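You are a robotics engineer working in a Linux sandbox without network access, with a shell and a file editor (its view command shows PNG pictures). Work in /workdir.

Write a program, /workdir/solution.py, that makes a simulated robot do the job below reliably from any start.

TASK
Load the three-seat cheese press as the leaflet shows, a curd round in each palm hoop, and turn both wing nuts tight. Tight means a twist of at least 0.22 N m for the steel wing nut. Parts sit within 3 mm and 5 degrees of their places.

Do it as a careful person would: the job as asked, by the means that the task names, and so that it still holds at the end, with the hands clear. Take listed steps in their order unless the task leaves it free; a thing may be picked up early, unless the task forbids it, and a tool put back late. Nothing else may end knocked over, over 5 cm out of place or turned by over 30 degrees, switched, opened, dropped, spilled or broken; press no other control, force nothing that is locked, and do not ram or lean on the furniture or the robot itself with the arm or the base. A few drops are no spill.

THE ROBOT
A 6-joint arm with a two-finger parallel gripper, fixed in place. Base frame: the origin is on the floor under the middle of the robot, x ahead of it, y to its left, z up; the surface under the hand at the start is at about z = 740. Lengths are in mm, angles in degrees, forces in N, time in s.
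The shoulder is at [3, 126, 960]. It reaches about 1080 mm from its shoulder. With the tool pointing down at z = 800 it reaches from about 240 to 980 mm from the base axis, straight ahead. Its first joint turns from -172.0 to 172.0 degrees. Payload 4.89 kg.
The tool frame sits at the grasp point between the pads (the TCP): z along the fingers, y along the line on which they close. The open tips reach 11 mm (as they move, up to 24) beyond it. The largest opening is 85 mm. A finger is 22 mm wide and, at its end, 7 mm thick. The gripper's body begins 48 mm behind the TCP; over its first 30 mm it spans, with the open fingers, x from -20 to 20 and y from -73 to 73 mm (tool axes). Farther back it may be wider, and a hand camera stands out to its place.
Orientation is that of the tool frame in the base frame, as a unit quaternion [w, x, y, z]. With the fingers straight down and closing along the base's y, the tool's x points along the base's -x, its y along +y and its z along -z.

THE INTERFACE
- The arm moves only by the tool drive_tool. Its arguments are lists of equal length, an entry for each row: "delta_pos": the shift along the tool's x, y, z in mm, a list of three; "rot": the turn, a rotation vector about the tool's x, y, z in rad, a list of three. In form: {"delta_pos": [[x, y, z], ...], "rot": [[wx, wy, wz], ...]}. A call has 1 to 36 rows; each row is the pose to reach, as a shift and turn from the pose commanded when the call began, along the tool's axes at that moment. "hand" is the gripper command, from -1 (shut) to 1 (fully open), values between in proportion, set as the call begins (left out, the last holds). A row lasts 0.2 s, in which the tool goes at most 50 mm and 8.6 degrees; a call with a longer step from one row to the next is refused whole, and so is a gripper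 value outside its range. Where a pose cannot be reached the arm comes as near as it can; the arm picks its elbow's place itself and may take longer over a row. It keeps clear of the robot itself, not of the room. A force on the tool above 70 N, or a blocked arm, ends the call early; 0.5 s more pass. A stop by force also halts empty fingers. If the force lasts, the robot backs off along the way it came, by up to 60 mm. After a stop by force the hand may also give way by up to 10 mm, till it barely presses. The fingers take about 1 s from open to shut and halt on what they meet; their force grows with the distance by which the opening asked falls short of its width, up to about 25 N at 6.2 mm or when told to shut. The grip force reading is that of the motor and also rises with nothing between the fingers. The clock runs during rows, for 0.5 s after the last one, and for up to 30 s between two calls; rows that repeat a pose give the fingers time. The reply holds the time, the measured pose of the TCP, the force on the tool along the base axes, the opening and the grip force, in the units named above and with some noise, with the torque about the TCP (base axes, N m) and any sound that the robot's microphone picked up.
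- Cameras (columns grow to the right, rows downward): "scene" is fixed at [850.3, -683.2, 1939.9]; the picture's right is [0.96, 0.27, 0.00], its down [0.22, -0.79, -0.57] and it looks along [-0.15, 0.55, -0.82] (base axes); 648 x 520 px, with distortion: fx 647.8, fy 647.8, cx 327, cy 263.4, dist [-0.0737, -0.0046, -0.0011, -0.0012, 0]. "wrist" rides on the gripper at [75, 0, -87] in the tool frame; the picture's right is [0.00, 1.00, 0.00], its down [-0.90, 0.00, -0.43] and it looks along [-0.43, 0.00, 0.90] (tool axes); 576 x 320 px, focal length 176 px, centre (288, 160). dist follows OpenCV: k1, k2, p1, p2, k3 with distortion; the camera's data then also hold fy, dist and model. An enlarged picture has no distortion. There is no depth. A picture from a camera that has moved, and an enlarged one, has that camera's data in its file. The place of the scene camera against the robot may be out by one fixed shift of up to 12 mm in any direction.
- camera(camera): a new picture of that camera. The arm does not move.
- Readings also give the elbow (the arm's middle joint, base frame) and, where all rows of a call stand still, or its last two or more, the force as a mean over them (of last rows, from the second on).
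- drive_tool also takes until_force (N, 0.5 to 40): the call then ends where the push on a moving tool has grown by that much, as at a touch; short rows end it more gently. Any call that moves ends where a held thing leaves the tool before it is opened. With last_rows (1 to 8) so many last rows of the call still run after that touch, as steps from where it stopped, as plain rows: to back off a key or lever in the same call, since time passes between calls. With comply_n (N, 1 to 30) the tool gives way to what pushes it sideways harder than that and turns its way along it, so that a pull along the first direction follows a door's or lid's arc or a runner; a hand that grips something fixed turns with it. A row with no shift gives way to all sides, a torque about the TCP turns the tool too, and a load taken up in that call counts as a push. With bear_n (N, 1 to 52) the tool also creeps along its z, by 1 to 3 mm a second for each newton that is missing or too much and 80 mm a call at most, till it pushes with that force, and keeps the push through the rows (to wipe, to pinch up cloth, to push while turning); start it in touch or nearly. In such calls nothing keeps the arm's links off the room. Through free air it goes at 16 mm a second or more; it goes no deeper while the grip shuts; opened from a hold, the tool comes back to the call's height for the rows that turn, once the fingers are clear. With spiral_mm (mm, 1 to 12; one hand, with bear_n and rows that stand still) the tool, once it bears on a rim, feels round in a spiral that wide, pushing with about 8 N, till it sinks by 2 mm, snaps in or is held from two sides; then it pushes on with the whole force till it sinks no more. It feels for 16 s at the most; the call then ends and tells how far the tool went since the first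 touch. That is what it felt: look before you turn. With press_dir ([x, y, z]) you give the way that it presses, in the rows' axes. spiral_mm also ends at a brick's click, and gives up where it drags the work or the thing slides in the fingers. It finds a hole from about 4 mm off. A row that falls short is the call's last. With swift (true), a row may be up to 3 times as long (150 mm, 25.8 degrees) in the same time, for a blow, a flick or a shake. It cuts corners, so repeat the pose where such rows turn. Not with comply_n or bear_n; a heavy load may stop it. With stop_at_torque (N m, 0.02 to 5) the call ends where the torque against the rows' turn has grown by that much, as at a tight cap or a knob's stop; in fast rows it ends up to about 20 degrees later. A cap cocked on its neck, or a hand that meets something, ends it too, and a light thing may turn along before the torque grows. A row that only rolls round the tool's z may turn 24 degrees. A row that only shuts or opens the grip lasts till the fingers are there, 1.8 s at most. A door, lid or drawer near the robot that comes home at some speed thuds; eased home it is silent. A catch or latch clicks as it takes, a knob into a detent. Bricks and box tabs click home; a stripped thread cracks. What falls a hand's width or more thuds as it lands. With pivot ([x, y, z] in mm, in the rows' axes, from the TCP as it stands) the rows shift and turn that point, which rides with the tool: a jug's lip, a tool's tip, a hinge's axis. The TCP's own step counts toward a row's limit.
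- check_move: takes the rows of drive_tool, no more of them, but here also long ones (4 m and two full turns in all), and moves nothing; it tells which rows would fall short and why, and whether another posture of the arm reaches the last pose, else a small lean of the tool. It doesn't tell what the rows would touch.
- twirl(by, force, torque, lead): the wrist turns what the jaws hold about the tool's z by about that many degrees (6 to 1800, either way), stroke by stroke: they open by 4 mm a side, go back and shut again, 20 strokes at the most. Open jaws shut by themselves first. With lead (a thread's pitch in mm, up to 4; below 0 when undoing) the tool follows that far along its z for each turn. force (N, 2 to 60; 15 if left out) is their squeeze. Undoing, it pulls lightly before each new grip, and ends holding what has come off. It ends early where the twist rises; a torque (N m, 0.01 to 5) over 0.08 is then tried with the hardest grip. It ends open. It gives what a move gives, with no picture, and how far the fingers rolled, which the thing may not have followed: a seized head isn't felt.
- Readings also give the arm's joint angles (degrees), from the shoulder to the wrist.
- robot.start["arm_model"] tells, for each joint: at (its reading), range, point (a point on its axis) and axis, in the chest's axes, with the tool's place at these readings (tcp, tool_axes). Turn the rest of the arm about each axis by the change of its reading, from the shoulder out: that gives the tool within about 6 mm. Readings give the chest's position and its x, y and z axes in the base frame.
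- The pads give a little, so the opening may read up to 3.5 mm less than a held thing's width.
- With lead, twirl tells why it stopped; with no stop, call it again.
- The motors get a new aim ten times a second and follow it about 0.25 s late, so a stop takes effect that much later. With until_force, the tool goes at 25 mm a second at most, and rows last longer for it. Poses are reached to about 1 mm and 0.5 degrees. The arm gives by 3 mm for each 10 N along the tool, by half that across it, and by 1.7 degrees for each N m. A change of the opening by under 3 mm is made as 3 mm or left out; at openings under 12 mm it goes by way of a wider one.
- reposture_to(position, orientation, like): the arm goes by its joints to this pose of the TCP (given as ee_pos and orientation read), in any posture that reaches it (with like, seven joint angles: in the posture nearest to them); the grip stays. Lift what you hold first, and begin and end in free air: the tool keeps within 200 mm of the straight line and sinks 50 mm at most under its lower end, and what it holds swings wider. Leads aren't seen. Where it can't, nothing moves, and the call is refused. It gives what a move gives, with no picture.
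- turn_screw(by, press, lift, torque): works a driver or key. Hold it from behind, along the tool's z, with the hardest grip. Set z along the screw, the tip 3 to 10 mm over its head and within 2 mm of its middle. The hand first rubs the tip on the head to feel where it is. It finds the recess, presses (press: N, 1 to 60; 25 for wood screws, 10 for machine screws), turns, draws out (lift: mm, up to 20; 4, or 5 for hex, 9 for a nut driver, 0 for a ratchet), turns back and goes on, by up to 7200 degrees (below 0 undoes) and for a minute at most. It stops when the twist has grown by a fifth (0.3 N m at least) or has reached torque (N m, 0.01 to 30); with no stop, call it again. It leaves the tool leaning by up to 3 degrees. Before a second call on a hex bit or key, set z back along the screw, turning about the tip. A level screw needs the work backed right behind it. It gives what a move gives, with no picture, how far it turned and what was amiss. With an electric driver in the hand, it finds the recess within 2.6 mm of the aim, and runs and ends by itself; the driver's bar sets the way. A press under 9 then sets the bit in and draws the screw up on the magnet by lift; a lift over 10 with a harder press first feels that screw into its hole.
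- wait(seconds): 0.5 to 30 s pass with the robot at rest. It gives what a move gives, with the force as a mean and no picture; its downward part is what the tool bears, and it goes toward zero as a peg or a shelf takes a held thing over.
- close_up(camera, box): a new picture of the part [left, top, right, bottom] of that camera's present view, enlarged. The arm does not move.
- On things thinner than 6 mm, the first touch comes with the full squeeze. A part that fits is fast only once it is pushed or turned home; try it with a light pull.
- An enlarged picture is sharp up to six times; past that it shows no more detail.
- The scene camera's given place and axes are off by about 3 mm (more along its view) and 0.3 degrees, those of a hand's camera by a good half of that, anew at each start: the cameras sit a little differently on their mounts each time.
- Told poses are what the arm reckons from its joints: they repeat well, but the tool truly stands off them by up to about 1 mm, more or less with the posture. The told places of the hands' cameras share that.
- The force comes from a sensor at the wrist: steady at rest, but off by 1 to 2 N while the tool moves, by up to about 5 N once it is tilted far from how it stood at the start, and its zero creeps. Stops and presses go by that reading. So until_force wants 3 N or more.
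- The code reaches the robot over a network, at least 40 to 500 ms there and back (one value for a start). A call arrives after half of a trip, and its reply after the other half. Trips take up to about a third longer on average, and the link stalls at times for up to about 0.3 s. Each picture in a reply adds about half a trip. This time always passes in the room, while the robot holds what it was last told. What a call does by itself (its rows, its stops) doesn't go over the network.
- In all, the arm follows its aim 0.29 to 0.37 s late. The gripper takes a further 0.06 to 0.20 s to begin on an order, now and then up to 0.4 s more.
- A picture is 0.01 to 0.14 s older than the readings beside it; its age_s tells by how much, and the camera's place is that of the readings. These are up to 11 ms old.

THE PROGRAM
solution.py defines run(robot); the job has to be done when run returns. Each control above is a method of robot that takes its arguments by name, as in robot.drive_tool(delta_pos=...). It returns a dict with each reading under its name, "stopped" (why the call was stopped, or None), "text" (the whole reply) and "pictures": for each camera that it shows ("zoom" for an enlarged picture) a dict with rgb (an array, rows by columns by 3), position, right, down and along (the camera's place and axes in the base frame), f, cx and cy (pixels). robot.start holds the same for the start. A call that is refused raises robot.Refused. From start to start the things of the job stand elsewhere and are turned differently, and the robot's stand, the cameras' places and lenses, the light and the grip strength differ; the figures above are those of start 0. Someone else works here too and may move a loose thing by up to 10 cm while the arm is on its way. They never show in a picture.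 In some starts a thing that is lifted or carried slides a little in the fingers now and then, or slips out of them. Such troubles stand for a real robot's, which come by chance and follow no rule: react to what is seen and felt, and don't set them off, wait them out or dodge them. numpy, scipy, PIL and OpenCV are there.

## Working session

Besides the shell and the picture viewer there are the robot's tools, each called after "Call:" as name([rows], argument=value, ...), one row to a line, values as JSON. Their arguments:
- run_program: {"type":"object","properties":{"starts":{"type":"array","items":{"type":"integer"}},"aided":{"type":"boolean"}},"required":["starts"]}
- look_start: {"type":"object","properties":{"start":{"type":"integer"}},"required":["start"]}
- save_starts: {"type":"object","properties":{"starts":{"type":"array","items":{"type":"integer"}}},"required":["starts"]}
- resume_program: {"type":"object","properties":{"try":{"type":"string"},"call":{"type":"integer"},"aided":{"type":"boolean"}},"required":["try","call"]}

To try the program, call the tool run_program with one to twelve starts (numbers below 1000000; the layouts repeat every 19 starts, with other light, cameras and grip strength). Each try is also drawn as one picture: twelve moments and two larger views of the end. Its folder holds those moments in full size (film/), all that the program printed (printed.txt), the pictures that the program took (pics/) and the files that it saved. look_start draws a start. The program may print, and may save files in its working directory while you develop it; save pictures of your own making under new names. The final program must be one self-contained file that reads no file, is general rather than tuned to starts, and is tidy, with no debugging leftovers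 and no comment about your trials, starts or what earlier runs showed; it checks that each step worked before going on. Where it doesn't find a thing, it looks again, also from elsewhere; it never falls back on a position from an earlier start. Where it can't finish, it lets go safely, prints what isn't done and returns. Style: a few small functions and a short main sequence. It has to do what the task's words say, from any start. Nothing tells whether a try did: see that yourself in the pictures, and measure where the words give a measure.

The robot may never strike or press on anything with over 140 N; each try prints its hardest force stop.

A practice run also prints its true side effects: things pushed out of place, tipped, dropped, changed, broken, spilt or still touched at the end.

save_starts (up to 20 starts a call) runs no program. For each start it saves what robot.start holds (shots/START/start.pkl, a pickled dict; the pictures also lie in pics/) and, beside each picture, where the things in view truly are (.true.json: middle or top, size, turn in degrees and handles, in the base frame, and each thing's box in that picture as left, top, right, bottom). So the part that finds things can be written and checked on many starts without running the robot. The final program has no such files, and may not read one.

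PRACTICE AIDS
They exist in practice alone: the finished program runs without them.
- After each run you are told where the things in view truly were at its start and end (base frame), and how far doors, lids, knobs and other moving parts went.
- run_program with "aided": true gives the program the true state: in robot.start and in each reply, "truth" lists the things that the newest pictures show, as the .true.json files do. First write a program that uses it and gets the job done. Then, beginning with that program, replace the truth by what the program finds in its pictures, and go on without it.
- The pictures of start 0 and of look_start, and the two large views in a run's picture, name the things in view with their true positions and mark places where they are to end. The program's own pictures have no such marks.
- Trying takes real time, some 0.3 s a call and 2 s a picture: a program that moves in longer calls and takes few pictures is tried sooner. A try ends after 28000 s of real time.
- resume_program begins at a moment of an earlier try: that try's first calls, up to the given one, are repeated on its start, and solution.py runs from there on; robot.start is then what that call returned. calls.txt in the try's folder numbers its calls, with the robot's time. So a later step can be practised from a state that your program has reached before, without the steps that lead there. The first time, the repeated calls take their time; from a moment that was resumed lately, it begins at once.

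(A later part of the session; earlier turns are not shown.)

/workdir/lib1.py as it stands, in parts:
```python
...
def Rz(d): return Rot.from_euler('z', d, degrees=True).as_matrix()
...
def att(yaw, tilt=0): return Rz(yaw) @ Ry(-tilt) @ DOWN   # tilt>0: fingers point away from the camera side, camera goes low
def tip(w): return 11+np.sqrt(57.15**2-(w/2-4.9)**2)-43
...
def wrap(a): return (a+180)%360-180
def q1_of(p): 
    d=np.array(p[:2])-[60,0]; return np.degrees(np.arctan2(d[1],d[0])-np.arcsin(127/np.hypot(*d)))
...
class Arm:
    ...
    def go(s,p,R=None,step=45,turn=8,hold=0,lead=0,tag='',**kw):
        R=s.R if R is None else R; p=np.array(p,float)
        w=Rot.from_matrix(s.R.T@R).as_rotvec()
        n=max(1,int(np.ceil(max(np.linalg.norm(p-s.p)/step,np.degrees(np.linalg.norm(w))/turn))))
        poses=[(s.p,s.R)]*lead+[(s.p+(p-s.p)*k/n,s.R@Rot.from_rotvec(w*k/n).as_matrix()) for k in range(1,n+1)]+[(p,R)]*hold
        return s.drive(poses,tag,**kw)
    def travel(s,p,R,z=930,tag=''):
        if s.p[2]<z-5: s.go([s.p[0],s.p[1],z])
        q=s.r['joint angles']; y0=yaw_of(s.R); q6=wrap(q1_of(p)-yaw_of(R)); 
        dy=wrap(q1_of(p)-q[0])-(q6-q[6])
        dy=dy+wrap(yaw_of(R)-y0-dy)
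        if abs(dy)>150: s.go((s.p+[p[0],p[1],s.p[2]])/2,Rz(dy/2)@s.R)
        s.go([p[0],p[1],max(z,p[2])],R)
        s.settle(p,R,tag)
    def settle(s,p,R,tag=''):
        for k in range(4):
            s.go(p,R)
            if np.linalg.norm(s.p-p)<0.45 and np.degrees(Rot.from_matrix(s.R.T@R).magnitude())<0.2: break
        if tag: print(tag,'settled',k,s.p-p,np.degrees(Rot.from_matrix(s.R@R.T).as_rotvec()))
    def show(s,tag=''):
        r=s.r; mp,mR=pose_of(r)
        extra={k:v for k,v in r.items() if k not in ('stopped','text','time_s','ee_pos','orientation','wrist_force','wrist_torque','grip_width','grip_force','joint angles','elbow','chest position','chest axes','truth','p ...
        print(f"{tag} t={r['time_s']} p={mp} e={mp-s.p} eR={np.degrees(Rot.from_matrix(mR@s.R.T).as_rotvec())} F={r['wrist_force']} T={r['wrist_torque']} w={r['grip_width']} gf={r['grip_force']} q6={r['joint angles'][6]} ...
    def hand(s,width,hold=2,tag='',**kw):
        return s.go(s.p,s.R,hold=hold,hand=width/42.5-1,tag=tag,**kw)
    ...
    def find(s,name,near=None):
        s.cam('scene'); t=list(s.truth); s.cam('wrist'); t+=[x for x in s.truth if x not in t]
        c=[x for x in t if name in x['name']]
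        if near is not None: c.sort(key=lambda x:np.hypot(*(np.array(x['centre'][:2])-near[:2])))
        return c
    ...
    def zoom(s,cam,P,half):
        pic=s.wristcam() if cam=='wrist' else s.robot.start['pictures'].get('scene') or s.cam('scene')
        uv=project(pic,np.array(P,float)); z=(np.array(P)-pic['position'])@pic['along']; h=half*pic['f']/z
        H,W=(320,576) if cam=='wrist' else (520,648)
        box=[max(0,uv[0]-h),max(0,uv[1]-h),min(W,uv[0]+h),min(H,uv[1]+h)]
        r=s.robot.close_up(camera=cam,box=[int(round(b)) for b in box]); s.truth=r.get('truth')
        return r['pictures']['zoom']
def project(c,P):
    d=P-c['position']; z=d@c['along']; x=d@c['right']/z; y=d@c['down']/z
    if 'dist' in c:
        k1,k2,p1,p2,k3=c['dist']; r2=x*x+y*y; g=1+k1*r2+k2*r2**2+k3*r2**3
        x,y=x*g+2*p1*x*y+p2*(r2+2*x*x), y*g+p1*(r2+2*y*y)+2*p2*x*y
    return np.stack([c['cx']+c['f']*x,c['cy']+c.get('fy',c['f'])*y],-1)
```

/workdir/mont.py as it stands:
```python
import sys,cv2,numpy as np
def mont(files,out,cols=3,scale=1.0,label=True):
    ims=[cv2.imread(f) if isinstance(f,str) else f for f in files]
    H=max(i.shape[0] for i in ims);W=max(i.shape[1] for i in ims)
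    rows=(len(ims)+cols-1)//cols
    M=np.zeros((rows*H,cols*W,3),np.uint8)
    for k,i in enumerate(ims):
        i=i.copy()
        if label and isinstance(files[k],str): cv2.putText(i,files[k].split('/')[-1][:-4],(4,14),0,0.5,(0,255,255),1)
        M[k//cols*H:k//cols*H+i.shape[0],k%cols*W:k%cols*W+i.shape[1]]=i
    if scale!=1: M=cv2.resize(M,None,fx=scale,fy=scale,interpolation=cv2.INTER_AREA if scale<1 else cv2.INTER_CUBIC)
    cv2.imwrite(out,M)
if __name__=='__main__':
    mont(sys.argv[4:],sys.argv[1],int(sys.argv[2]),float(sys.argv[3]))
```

View /workdir/tmp/a.png

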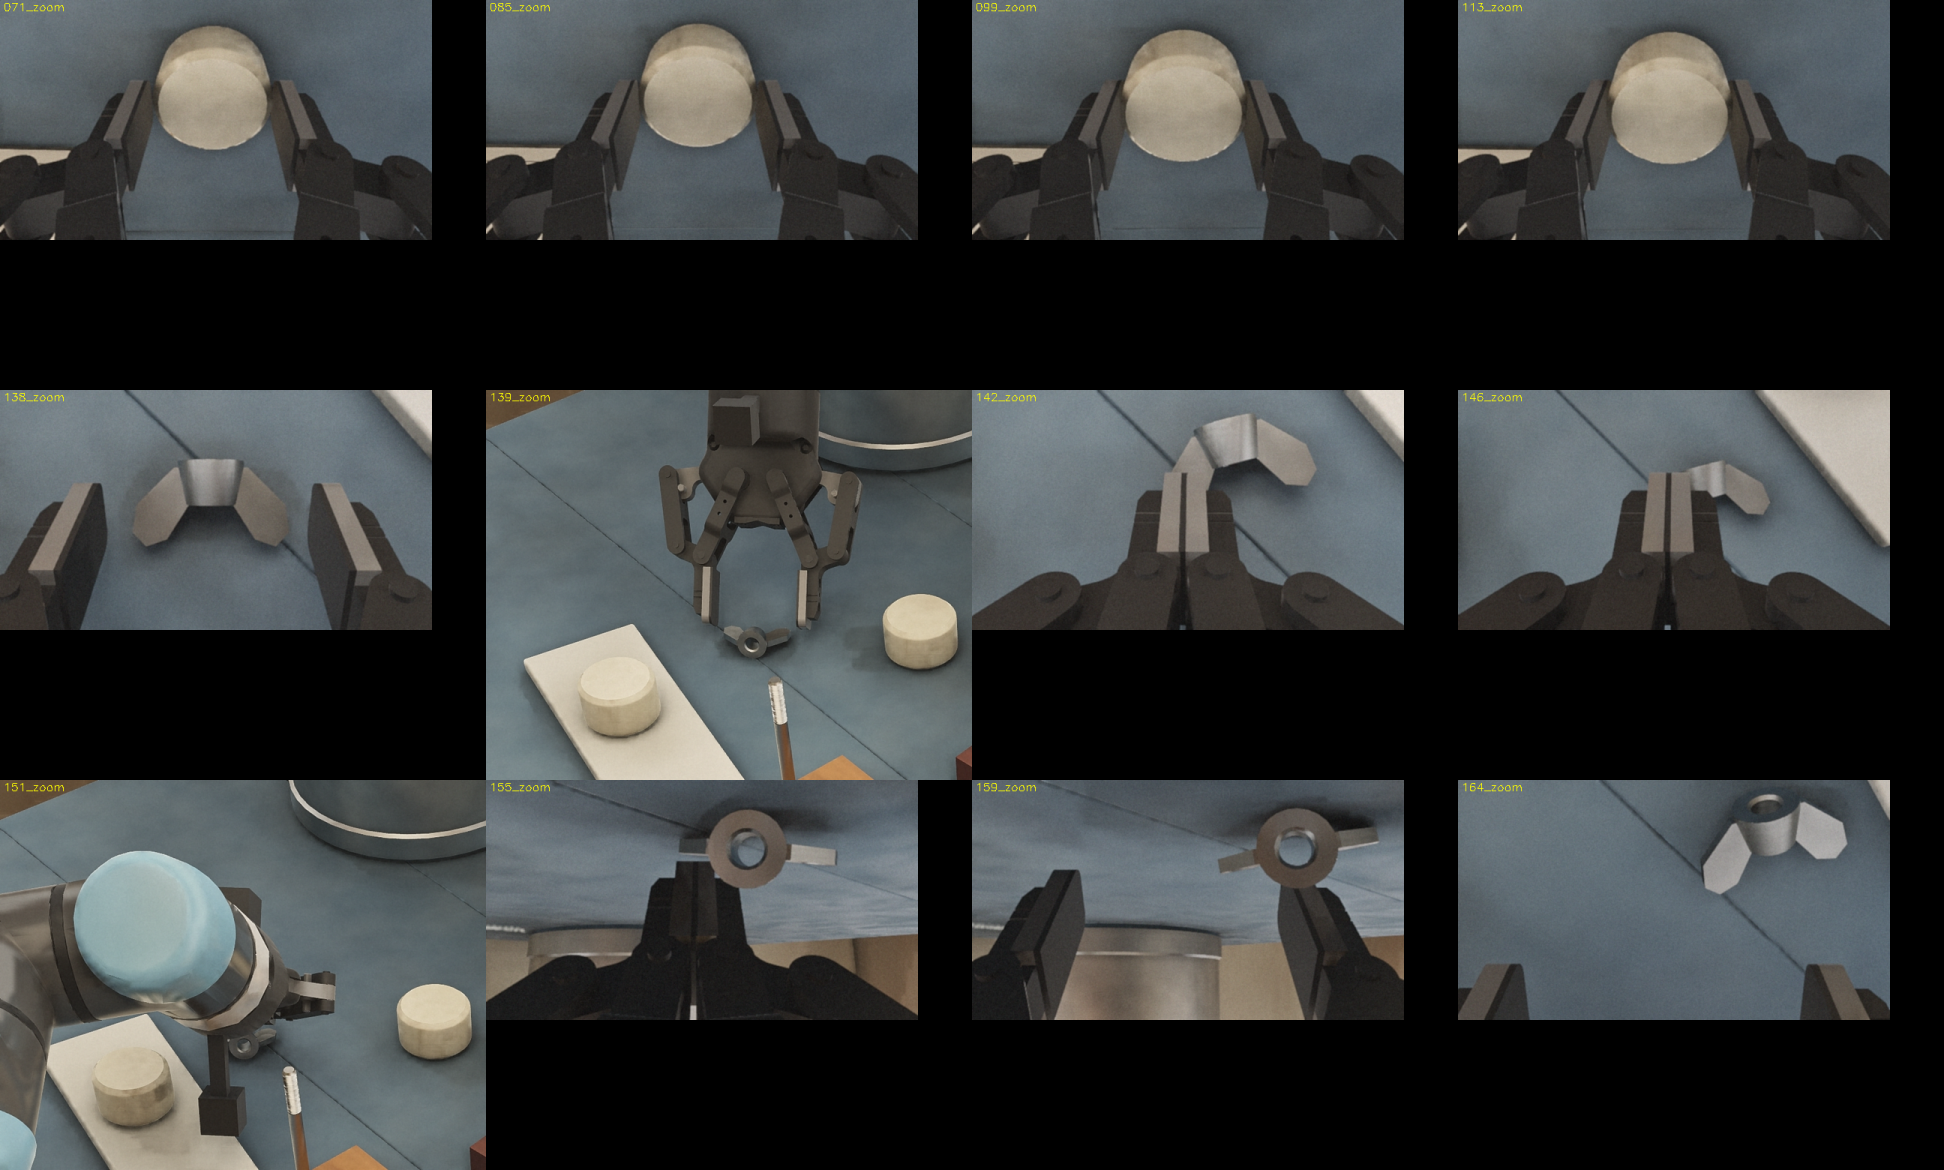

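```bash
cd /workdir && cat > ortho.py <<'EOF'
import pickle,cv2,numpy as np,json
from lib1 import *
from mont import mont
def ortho(pic,z=740,res=4):
    X,Y=np.meshgrid(np.arange(-600,1400,res),np.arange(1200,-1200,-res))
    P=np.stack([X,Y,0*X+z],-1).astype(float)
    uv=project(pic,P).astype(np.float32)-.5
    d=P-pic['position']; uv[d@pic['along']<0.6*np.linalg.norm(d,axis=-1)]=-10
    return cv2.remap(pic['rgb'],uv[...,0],uv[...,1],cv2.INTER_LINEAR)[:,:,::-1].copy()
if __name__=='__main__':
    ims=[]
    for i in range(19):
        d=pickle.load(open(f'shots/{i}/start.pkl','rb'))
        im=ortho(d['pictures']['scene'])
        for r in (300,500,750,900): cv2.circle(im,(165,300),r//4,(0,255,255),1)
        cv2.putText(im,str(i),(10,30),0,1,(0,255,255),2)
        ims.append(im)
    mont(ims[:10],'tmp/a.png',5,0.78); mont(ims[10:],'tmp/b.png',5,0.78)
EOF
python3 ortho.py
```

```text
(no output)
```

View /workdir/tmp/a.png

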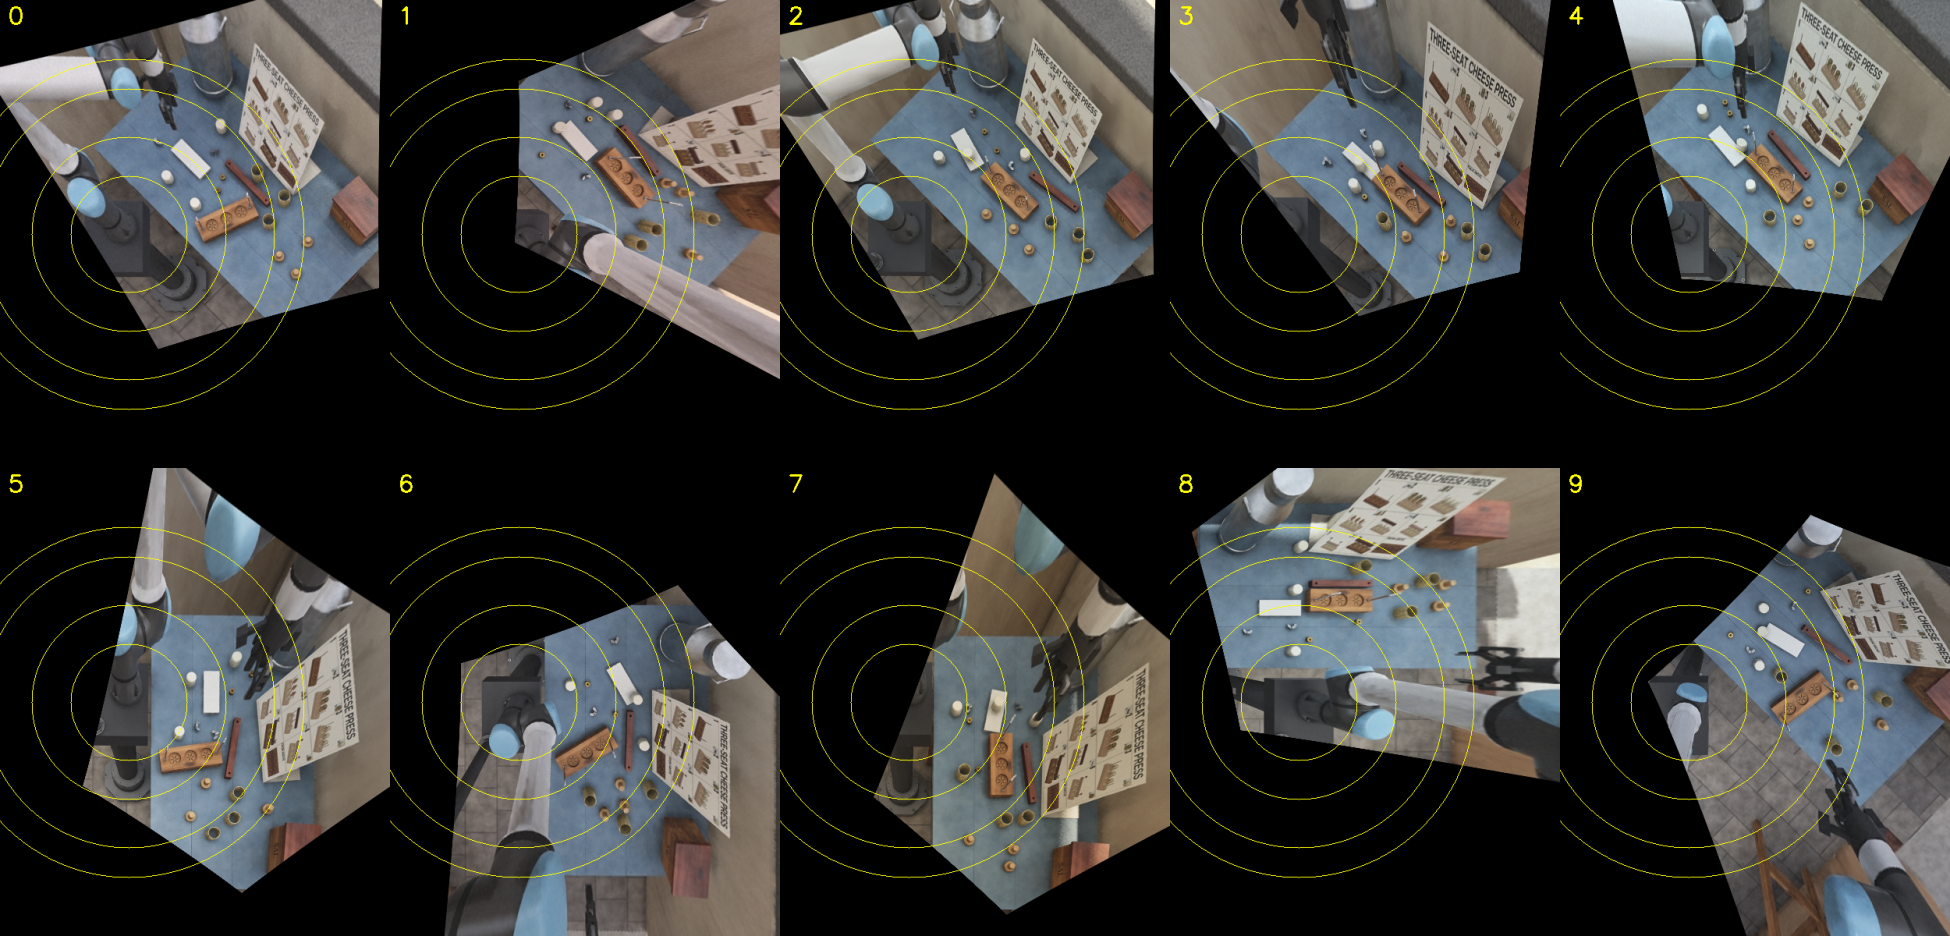

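View /workdir/tmp/b.png

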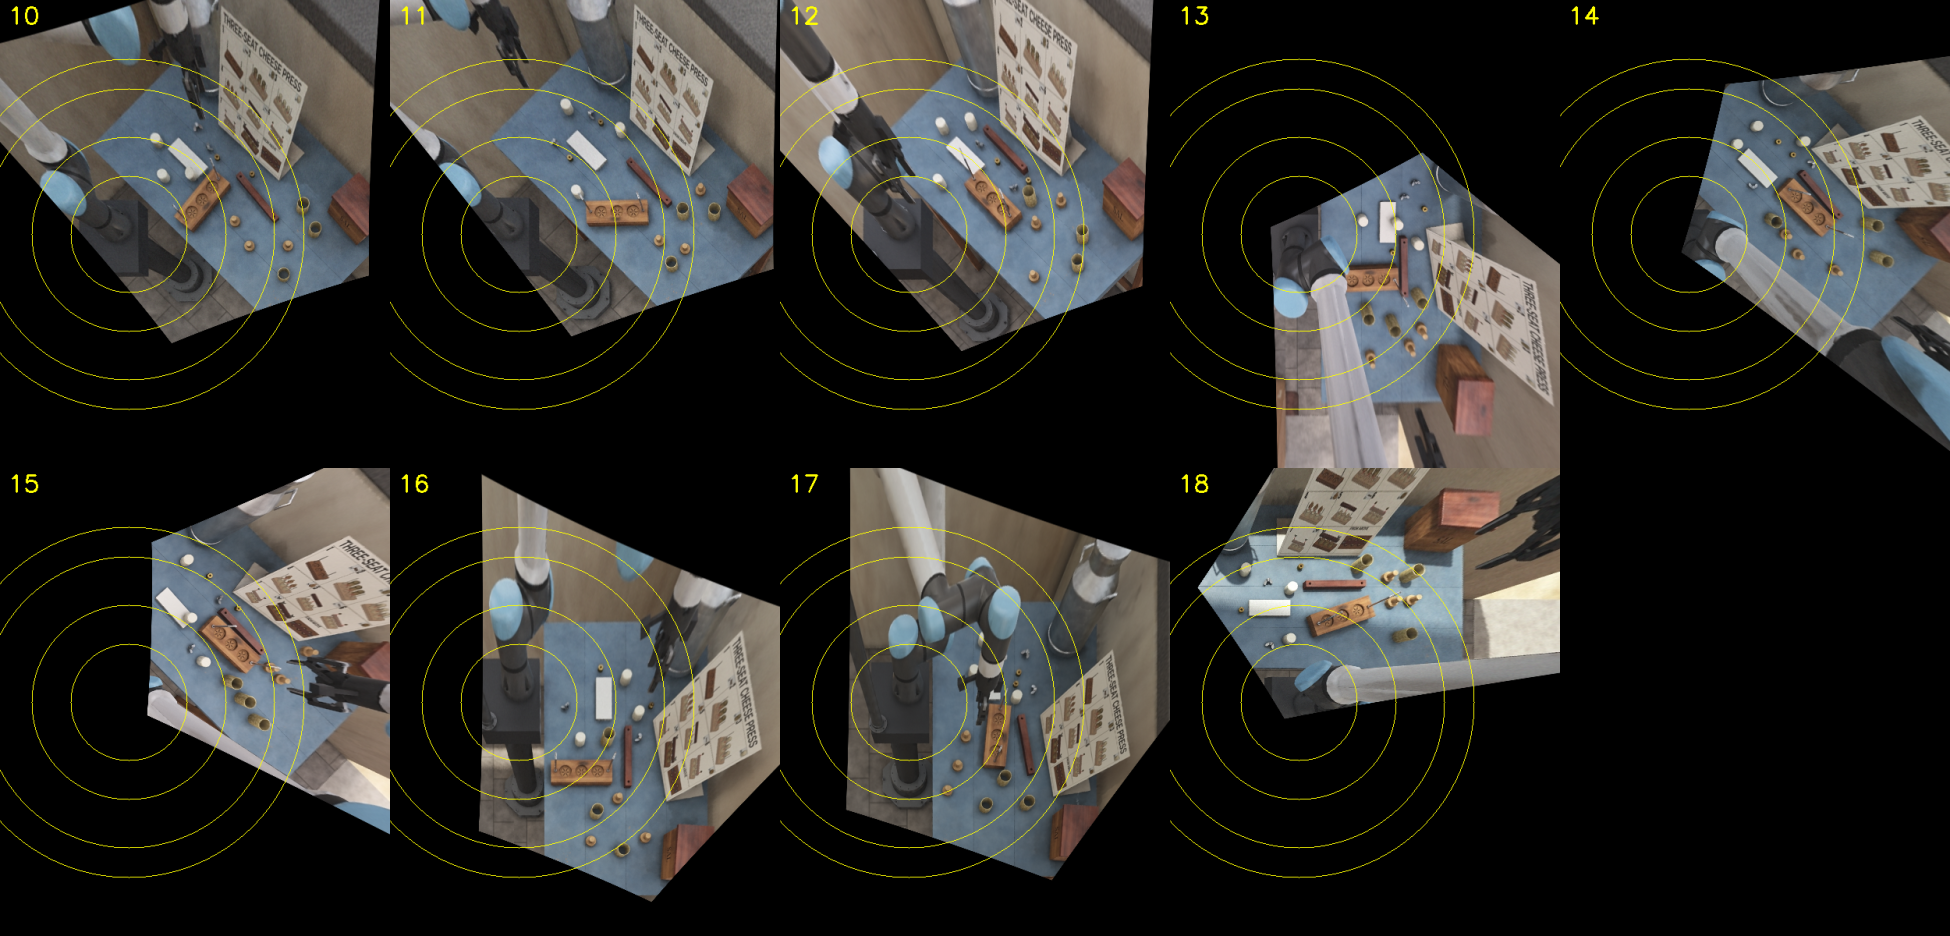

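```bash
cd /workdir && cat > e5.py <<'EOF'
def nut(a,P): 
    t=a.find('nut',np.array(P))[0]; print('   nut',t['centre'],t['yaw'],t['tilt']); return t,np.array(t['centre'])
def run(robot):
    a=Arm(robot)
    for k in range(2):
        t,P=nut(a,[608,-16]); a.travel([P[0],P[1],830],att(t['yaw']-90),z=900 if k==0 else 830)
    hd=t['yaw']-90; h=Rz(hd)@[1,0,0]; pin=P+7*h
    a.hand(58)
    T=np.r_[pin[:2],741.2+tip(46)]
    a.settle(T+[0,0,8],att(hd)); a.go(T,step=2,until_force=3,tag='down')
    a.hand(0,hold=6,tag='pinch'); a.zoom('wrist',P,35)
    a.travel([300,-560,T[2]+10],att(0)); a.zoom('wrist',a.p-[0,0,20],35); nut(a,a.p)
    a.go([300,-560,T[2]-3],step=1,until_force=3,tag='lay'); a.hand(58); a.go(a.p+[0,0,50])
    t,P=nut(a,a.p)
    hd=t['yaw']-90; h=Rz(hd)@[1,0,0]; pin=P+7*h; pin[2]=745.2
    R=att(hd,-45)
    corner=np.array([-11,0,tip(46)])
    T=np.r_[pin[:2],741.0]-R@corner
    a.go(T+[0,0,40],R); a.settle(T+[0,0,8],R); a.go(T-[0,0,4],R,step=1,until_force=3,tag=f'touch {T}')
    T[2]=a.p[2]+(tip(46)-tip(58))*.707+0.7; a.settle(T,R); T=a.p.copy()
    a.zoom('wrist',P,35); a.zoom('scene',P+[0,0,40],130)
    a.hand(0,hold=6,tag='pinch'); a.zoom('wrist',P,35)
    a.go(a.p+[0,0,50],tag='lift'); nut(a,P); a.zoom('wrist',P+[0,0,50],35)
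    R2=att(hd,45); g=R.T@(pin-T)
    T2=np.r_[pin[:2],740+21.7]-R2@g
    a.go(T2+[0,0,50],R2,tag='rot'); a.go(T2+[0,0,6],R2); nut(a,P); a.zoom('scene',P+[0,0,40],130)
    a.go(T2-[0,0,4],R2,step=1,until_force=3,tag='set'); nut(a,P); a.zoom('wrist',P+[0,0,10],35)
    a.hand(60,hold=4,tag='open'); nut(a,P); a.zoom('wrist',P+[0,0,10],35)
    a.go(a.p+[0,0,60]); a.go(np.r_[P[:2],830],att(hd)); t,P=nut(a,P); a.zoom('wrist',P,35)
    if t['tilt']: return
    yaw=wrap(t['yaw']*2)/2; yaw=yaw-180 if yaw>0 else yaw
    a.go(a.p,att(yaw)); a.hand(25)
    T=np.r_[P[:2],740+14.8+tip(5)]
    a.settle(T+[0,0,20],att(yaw)); a.settle(T,att(yaw)); a.zoom('wrist',P,35)
    a.hand(0,hold=6,tag='grip'); a.zoom('wrist',P,35); off=a.R.T@(np.r_[P[:2],740]-a.p); print(off)
    a.go(a.p+[0,0,30],tag='up'); nut(a,P); a.zoom('wrist',P+[0,0,30],35)
    S=np.array([516.3,-458.2,869.3]); R=att(q1_of(S)+165)
    a.travel(S+[0,0,8]-R@off,R,z=940,tag='over'); a.zoom('wrist',S,35); nut(a,S)
EOF
cat lib1.py e5.py > solution.py
```

```text
(no output)
```

Call:
run_program(starts=[7], aided=true)

```text
start 7: the program ran to its end; ended at 114 s after 98 calls; force stops 0; side effects: pw wing nut is still touched; picture: runs/008_start7/film.png
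truly, at the start (base frame, mm): three-seat press bed middle [514.0, -328.0, 805.0], turned -89.0 degrees; plaited palm hoop middle [325.0, -369.0, 762.0], turned 128.0 degrees; fresh curd round middle [493.0, -30.0, 765.0], turned -149.0 degrees; beech follower middle [361.0, -699.0, 758.0], turned 66.0 degrees; plaited palm hoop middle [636.0, -592.0, 762.0], turned 151.0 degrees; fresh curd round middle [691.0, -95.0, 755.0], turned -6.0 degrees; beech follower middle [565.0, -832.0, 758.0], turned -178.0 degrees; plaited palm hoop middle [532.0, -604.0, 762.0], turned 146.0 degrees; fresh curd round middle [293.0, -42.0, 755.0], turned -94.0 degrees; beech follower middle [583.0, -746.0, 758.0], turned -137.0 degrees; dark press beam middle [660.0, -363.0, 750.0], turned -82.0 degrees; brass collar middle [407.0, -340.0, 746.0], turned 80.0 degrees; brass collar middle [360.0, -94.0, 746.0], turned 161.0 degrees; steel wing nut middle [357.0, -28.0, 747.0], turned -82.0 degrees; steel wing nut middle [608.0, -16.0, 747.0], turned 135.0 degrees; press leaflet middle [829.0, -370.0, 873.0], turned -91.0 degrees
truly, at the end (base frame, mm): three-seat press bed middle [514.0, -328.0, 805.0], turned -89.0 degrees; plaited palm hoop middle [325.0, -369.0, 762.0], turned 128.0 degrees; fresh curd round middle [493.0, -30.0, 765.0], turned -149.0 degrees; beech follower middle [361.0, -699.0, 758.0], turned 66.0 degrees; plaited palm hoop middle [636.0, -592.0, 762.0], turned 151.0 degrees; fresh curd round middle [691.0, -95.0, 755.0], turned -6.0 degrees; beech follower middle [565.0, -832.0, 758.0], turned -178.0 degrees; plaited palm hoop middle [532.0, -604.0, 762.0], turned 146.0 degrees; fresh curd round middle [293.0, -42.0, 755.0], turned -94.0 degrees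; beech follower middle [583.0, -746.0, 758.0], turned -137.0 degrees; dark press beam middle [660.0, -363.0, 750.0], turned -82.0 degrees; brass collar middle [407.0, -340.0, 746.0], turned 80.0 degrees; brass collar middle [360.0, -94.0, 746.0], turned 161.0 degrees; steel wing nut middle [357.0, -28.0, 747.0], turned -82.0 degrees; steel wing nut middle [516.0, -458.0, 890.0], turned -71.0 degrees; press leaflet middle [829.0, -370.0, 873.0], turned -91.0 degrees
 -560.0, 758.0] 89.0 103
lay t=40.6 p=[ 299.8 -559.8  763.5] e=[-0.2   0.2   3.09] eR=[0. 0. 0.] F=[-0.2, -0.1, 0.4] T=[-0.01, -0.03, 0.0] w=45.9 gf=42.8 q6=-79.1 stopped in row 13: the force on the tool changed by as much as was ask {'stopped in row 13': "the force on the tool changed by as much as was asked; the commanded pose now lies on the row's line, as far along as the tool got"}
   nut [292.0, -559.0, 747.0] 89.0 103
touch [ 306.92 -559.26  764.48] t=54.4 p=[ 307.  -559.7  761.6] e=[ 0.08 -0.44  1.12] eR=[0.01 0.18 0.13] F=[-0.3, -0.3, 0.1] T=[-0.06, -0.03, -0.09] w=58.5 gf=0.0 q6=-54.6 stopped in row 13: the force on the tool changed by as much as was ask {'stopped in row 13': "the force on the tool changed by as much as was asked; the commanded pose now lies on the row's line, as far along as the tool got"}
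pinch t=61.1 p=[ 307.8 -558.7  764. ] e=[0.7 0.9 0.2] eR=[-0.25  0.41 -0.02] F=[0.6, 0.0, -0.8] T=[-0.07, 0.12, -0.06] w=45.9 gf=41.9 q6=-54.3  {'mean force': [0.68, -0.31, -0.58]}
lift t=62.7 p=[ 307.  -559.3  813.9] e=[-0.8 -0.6 -0.1] eR=[-0.06 -0.15  0.15] F=[0.9, -0.4, -1.1] T=[-0.02, 0.13, -0.11] w=45.9 gf=42.5 q6=-54.4  
   nut [291.0, -559.0, 797.0] 89.0 103
rot t=67.0 p=[ 280.4 -558.3  819.8] e=[ 0.    0.83 -0.01] eR=[-0.18 -0.03 -0.07] F=[0.8, -0.3, -0.1] T=[0.08, 0.07, 0.06] w=45.9 gf=42.2 q6=-101.0  
   nut [297.0, -559.0, 761.0] 81.0 12
set t=71.6 p=[ 280.6 -559.3  770.3] e=[ 0.2  -0.17  4.49] eR=[ 0.08  0.44 -0.08] F=[0.2, -0.4, 0.1] T=[0.04, -0.05, 0.06] w=45.9 gf=42.5 q6=-100.7 stopped in row 9: the force on the tool changed by as much as was aske {'stopped in row 9': "the force on the tool changed by as much as was asked; the commanded pose now lies on the row's line, as far along as the tool got"}
   nut [297.0, -559.0, 754.0] 81.0 13
open t=74.9 p=[ 280.6 -559.2  770.3] e=[0.  0.1 0. ] eR=[0. 0. 0.] F=[0.5, 0.0, -0.3] T=[0.02, -0.01, 0.04] w=59.8 gf=0.0 q6=-100.7  {'mean force': [0.32, -0.3, -0.15]}
   nut [295.0, -559.0, 753.0] 79.0 0
   nut [295.0, -559.0, 753.0] 79.0 0
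grip t=97.5 p=[ 295.4 -558.7  780.4] e=[ 0.  -0.1  0. ] eR=[0. 0. 0.] F=[0.0, -0.4, -0.1] T=[0.05, 0.01, 0.01] w=4.1 gf=39.7 q6=21.0  {'mean force': [-0.13, -0.36, 0.01]}
[-0.54 -0.26 40.4 ]
up t=98.9 p=[ 295.5 -558.6  809.9] e=[ 0.1  0.1 -0.5] eR=[-0.09 -0.07 -0.  ] F=[0.1, -0.4, -0.7] T=[0.06, 0.03, 0.0] w=4.1 gf=40.4 q6=21.0  
   nut [295.0, -559.0, 782.0] 79.0 1
over settled 3 [-0.02 -0.11 -0.1 ] [-0.11 -0.35  0.41]
   nut [516.0, -458.0, 890.0] -71.0 1
```

```bash
cd /workdir; R=$(ls -d runs/* | tail -1); cut -c1-260 $R/printed.txt | head -20; tail -3 $R/calls.txt; python3 mont.py tmp/a.png 4 0.75 $(ls $R/pics/*zoom.png | tail -16)
```

```text
   nut [608.0, -16.0, 747.0] 135.0 103
   nut [608.0, -16.0, 747.0] 135.0 103
down t=22.8 p=[613.3 -10.8 763.3] e=[ 0.35  0.25 -0.11] eR=[0. 0. 0.] F=[-0.1, -0.4, 0.1] T=[0.05, -0.01, 0.01] w=58.5 gf=0.0 q6=-60.3  
pinch t=25.4 p=[613.4 -10.9 763.6] e=[ 0.1 -0.1  0.3] eR=[-0.11 -0.04  0.  ] F=[-0.2, -0.3, 0.2] T=[0.03, -0.03, 0.0] w=45.9 gf=42.5 q6=-60.3  {'mean force': [0.06, -0.44, 0.3]}
   nut [292.0, -560.0, 758.0] 89.0 103
lay t=40.6 p=[ 299.8 -559.8  763.5] e=[-0.2   0.2   3.09] eR=[0. 0. 0.] F=[-0.2, -0.1, 0.4] T=[-0.01, -0.03, 0.0] w=45.9 gf=42.8 q6=-79.1 stopped in row 13: the force on the tool changed by as much as was ask {'stopped in row 13': "the force on the tool change
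   nut [292.0, -559.0, 747.0] 89.0 103
touch [ 306.92 -559.26  764.48] t=54.4 p=[ 307.  -559.7  761.6] e=[ 0.08 -0.44  1.12] eR=[0.01 0.18 0.13] F=[-0.3, -0.3, 0.1] T=[-0.06, -0.03, -0.09] w=58.5 gf=0.0 q6=-54.6 stopped in row 13: the force on the tool changed by as much as was ask {'stopped in row
pinch t=61.1 p=[ 307.8 -558.7  764. ] e=[0.7 0.9 0.2] eR=[-0.25  0.41 -0.02] F=[0.6, 0.0, -0.8] T=[-0.07, 0.12, -0.06] w=45.9 gf=41.9 q6=-54.3  {'mean force': [0.68, -0.31, -0.58]}
lift t=62.7 p=[ 307.  -559.3  813.9] e=[-0.8 -0.6 -0.1] eR=[-0.06 -0.15  0.15] F=[0.9, -0.4, -1.1] T=[-0.02, 0.13, -0.11] w=45.9 gf=42.5 q6=-54.4  
   nut [291.0, -559.0, 797.0] 89.0 103
rot t=67.0 p=[ 280.4 -558.3  819.8] e=[ 0.    0.83 -0.01] eR=[-0.18 -0.03 -0.07] F=[0.8, -0.3, -0.1] T=[0.08, 0.07, 0.06] w=45.9 gf=42.2 q6=-101.0  
   nut [297.0, -559.0, 761.0] 81.0 12
set t=71.6 p=[ 280.6 -559.3  770.3] e=[ 0.2  -0.17  4.49] eR=[ 0.08  0.44 -0.08] F=[0.2, -0.4, 0.1] T=[0.04, -0.05, 0.06] w=45.9 gf=42.5 q6=-100.7 stopped in row 9: the force on the tool changed by as much as was aske {'stopped in row 9': "the force on the too
   nut [297.0, -559.0, 754.0] 81.0 13
open t=74.9 p=[ 280.6 -559.2  770.3] e=[0.  0.1 0. ] eR=[0. 0. 0.] F=[0.5, 0.0, -0.3] T=[0.02, -0.01, 0.04] w=59.8 gf=0.0 q6=-100.7  {'mean force': [0.32, -0.3, -0.15]}
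   nut [295.0, -559.0, 753.0] 79.0 0
   nut [295.0, -559.0, 753.0] 79.0 0
grip t=97.5 p=[ 295.4 -558.7  780.4] e=[ 0.  -0.1  0. ] eR=[0. 0. 0.] F=[0.0, -0.4, -0.1] T=[0.05, 0.01, 0.01] w=4.1 gf=39.7 q6=21.0  {'mean force': [-0.13, -0.36, 0.01]}
[-0.54 -0.26 40.4 ]
96 113.2 s close_up
97 113.5 s camera
98 113.9 s camera
```

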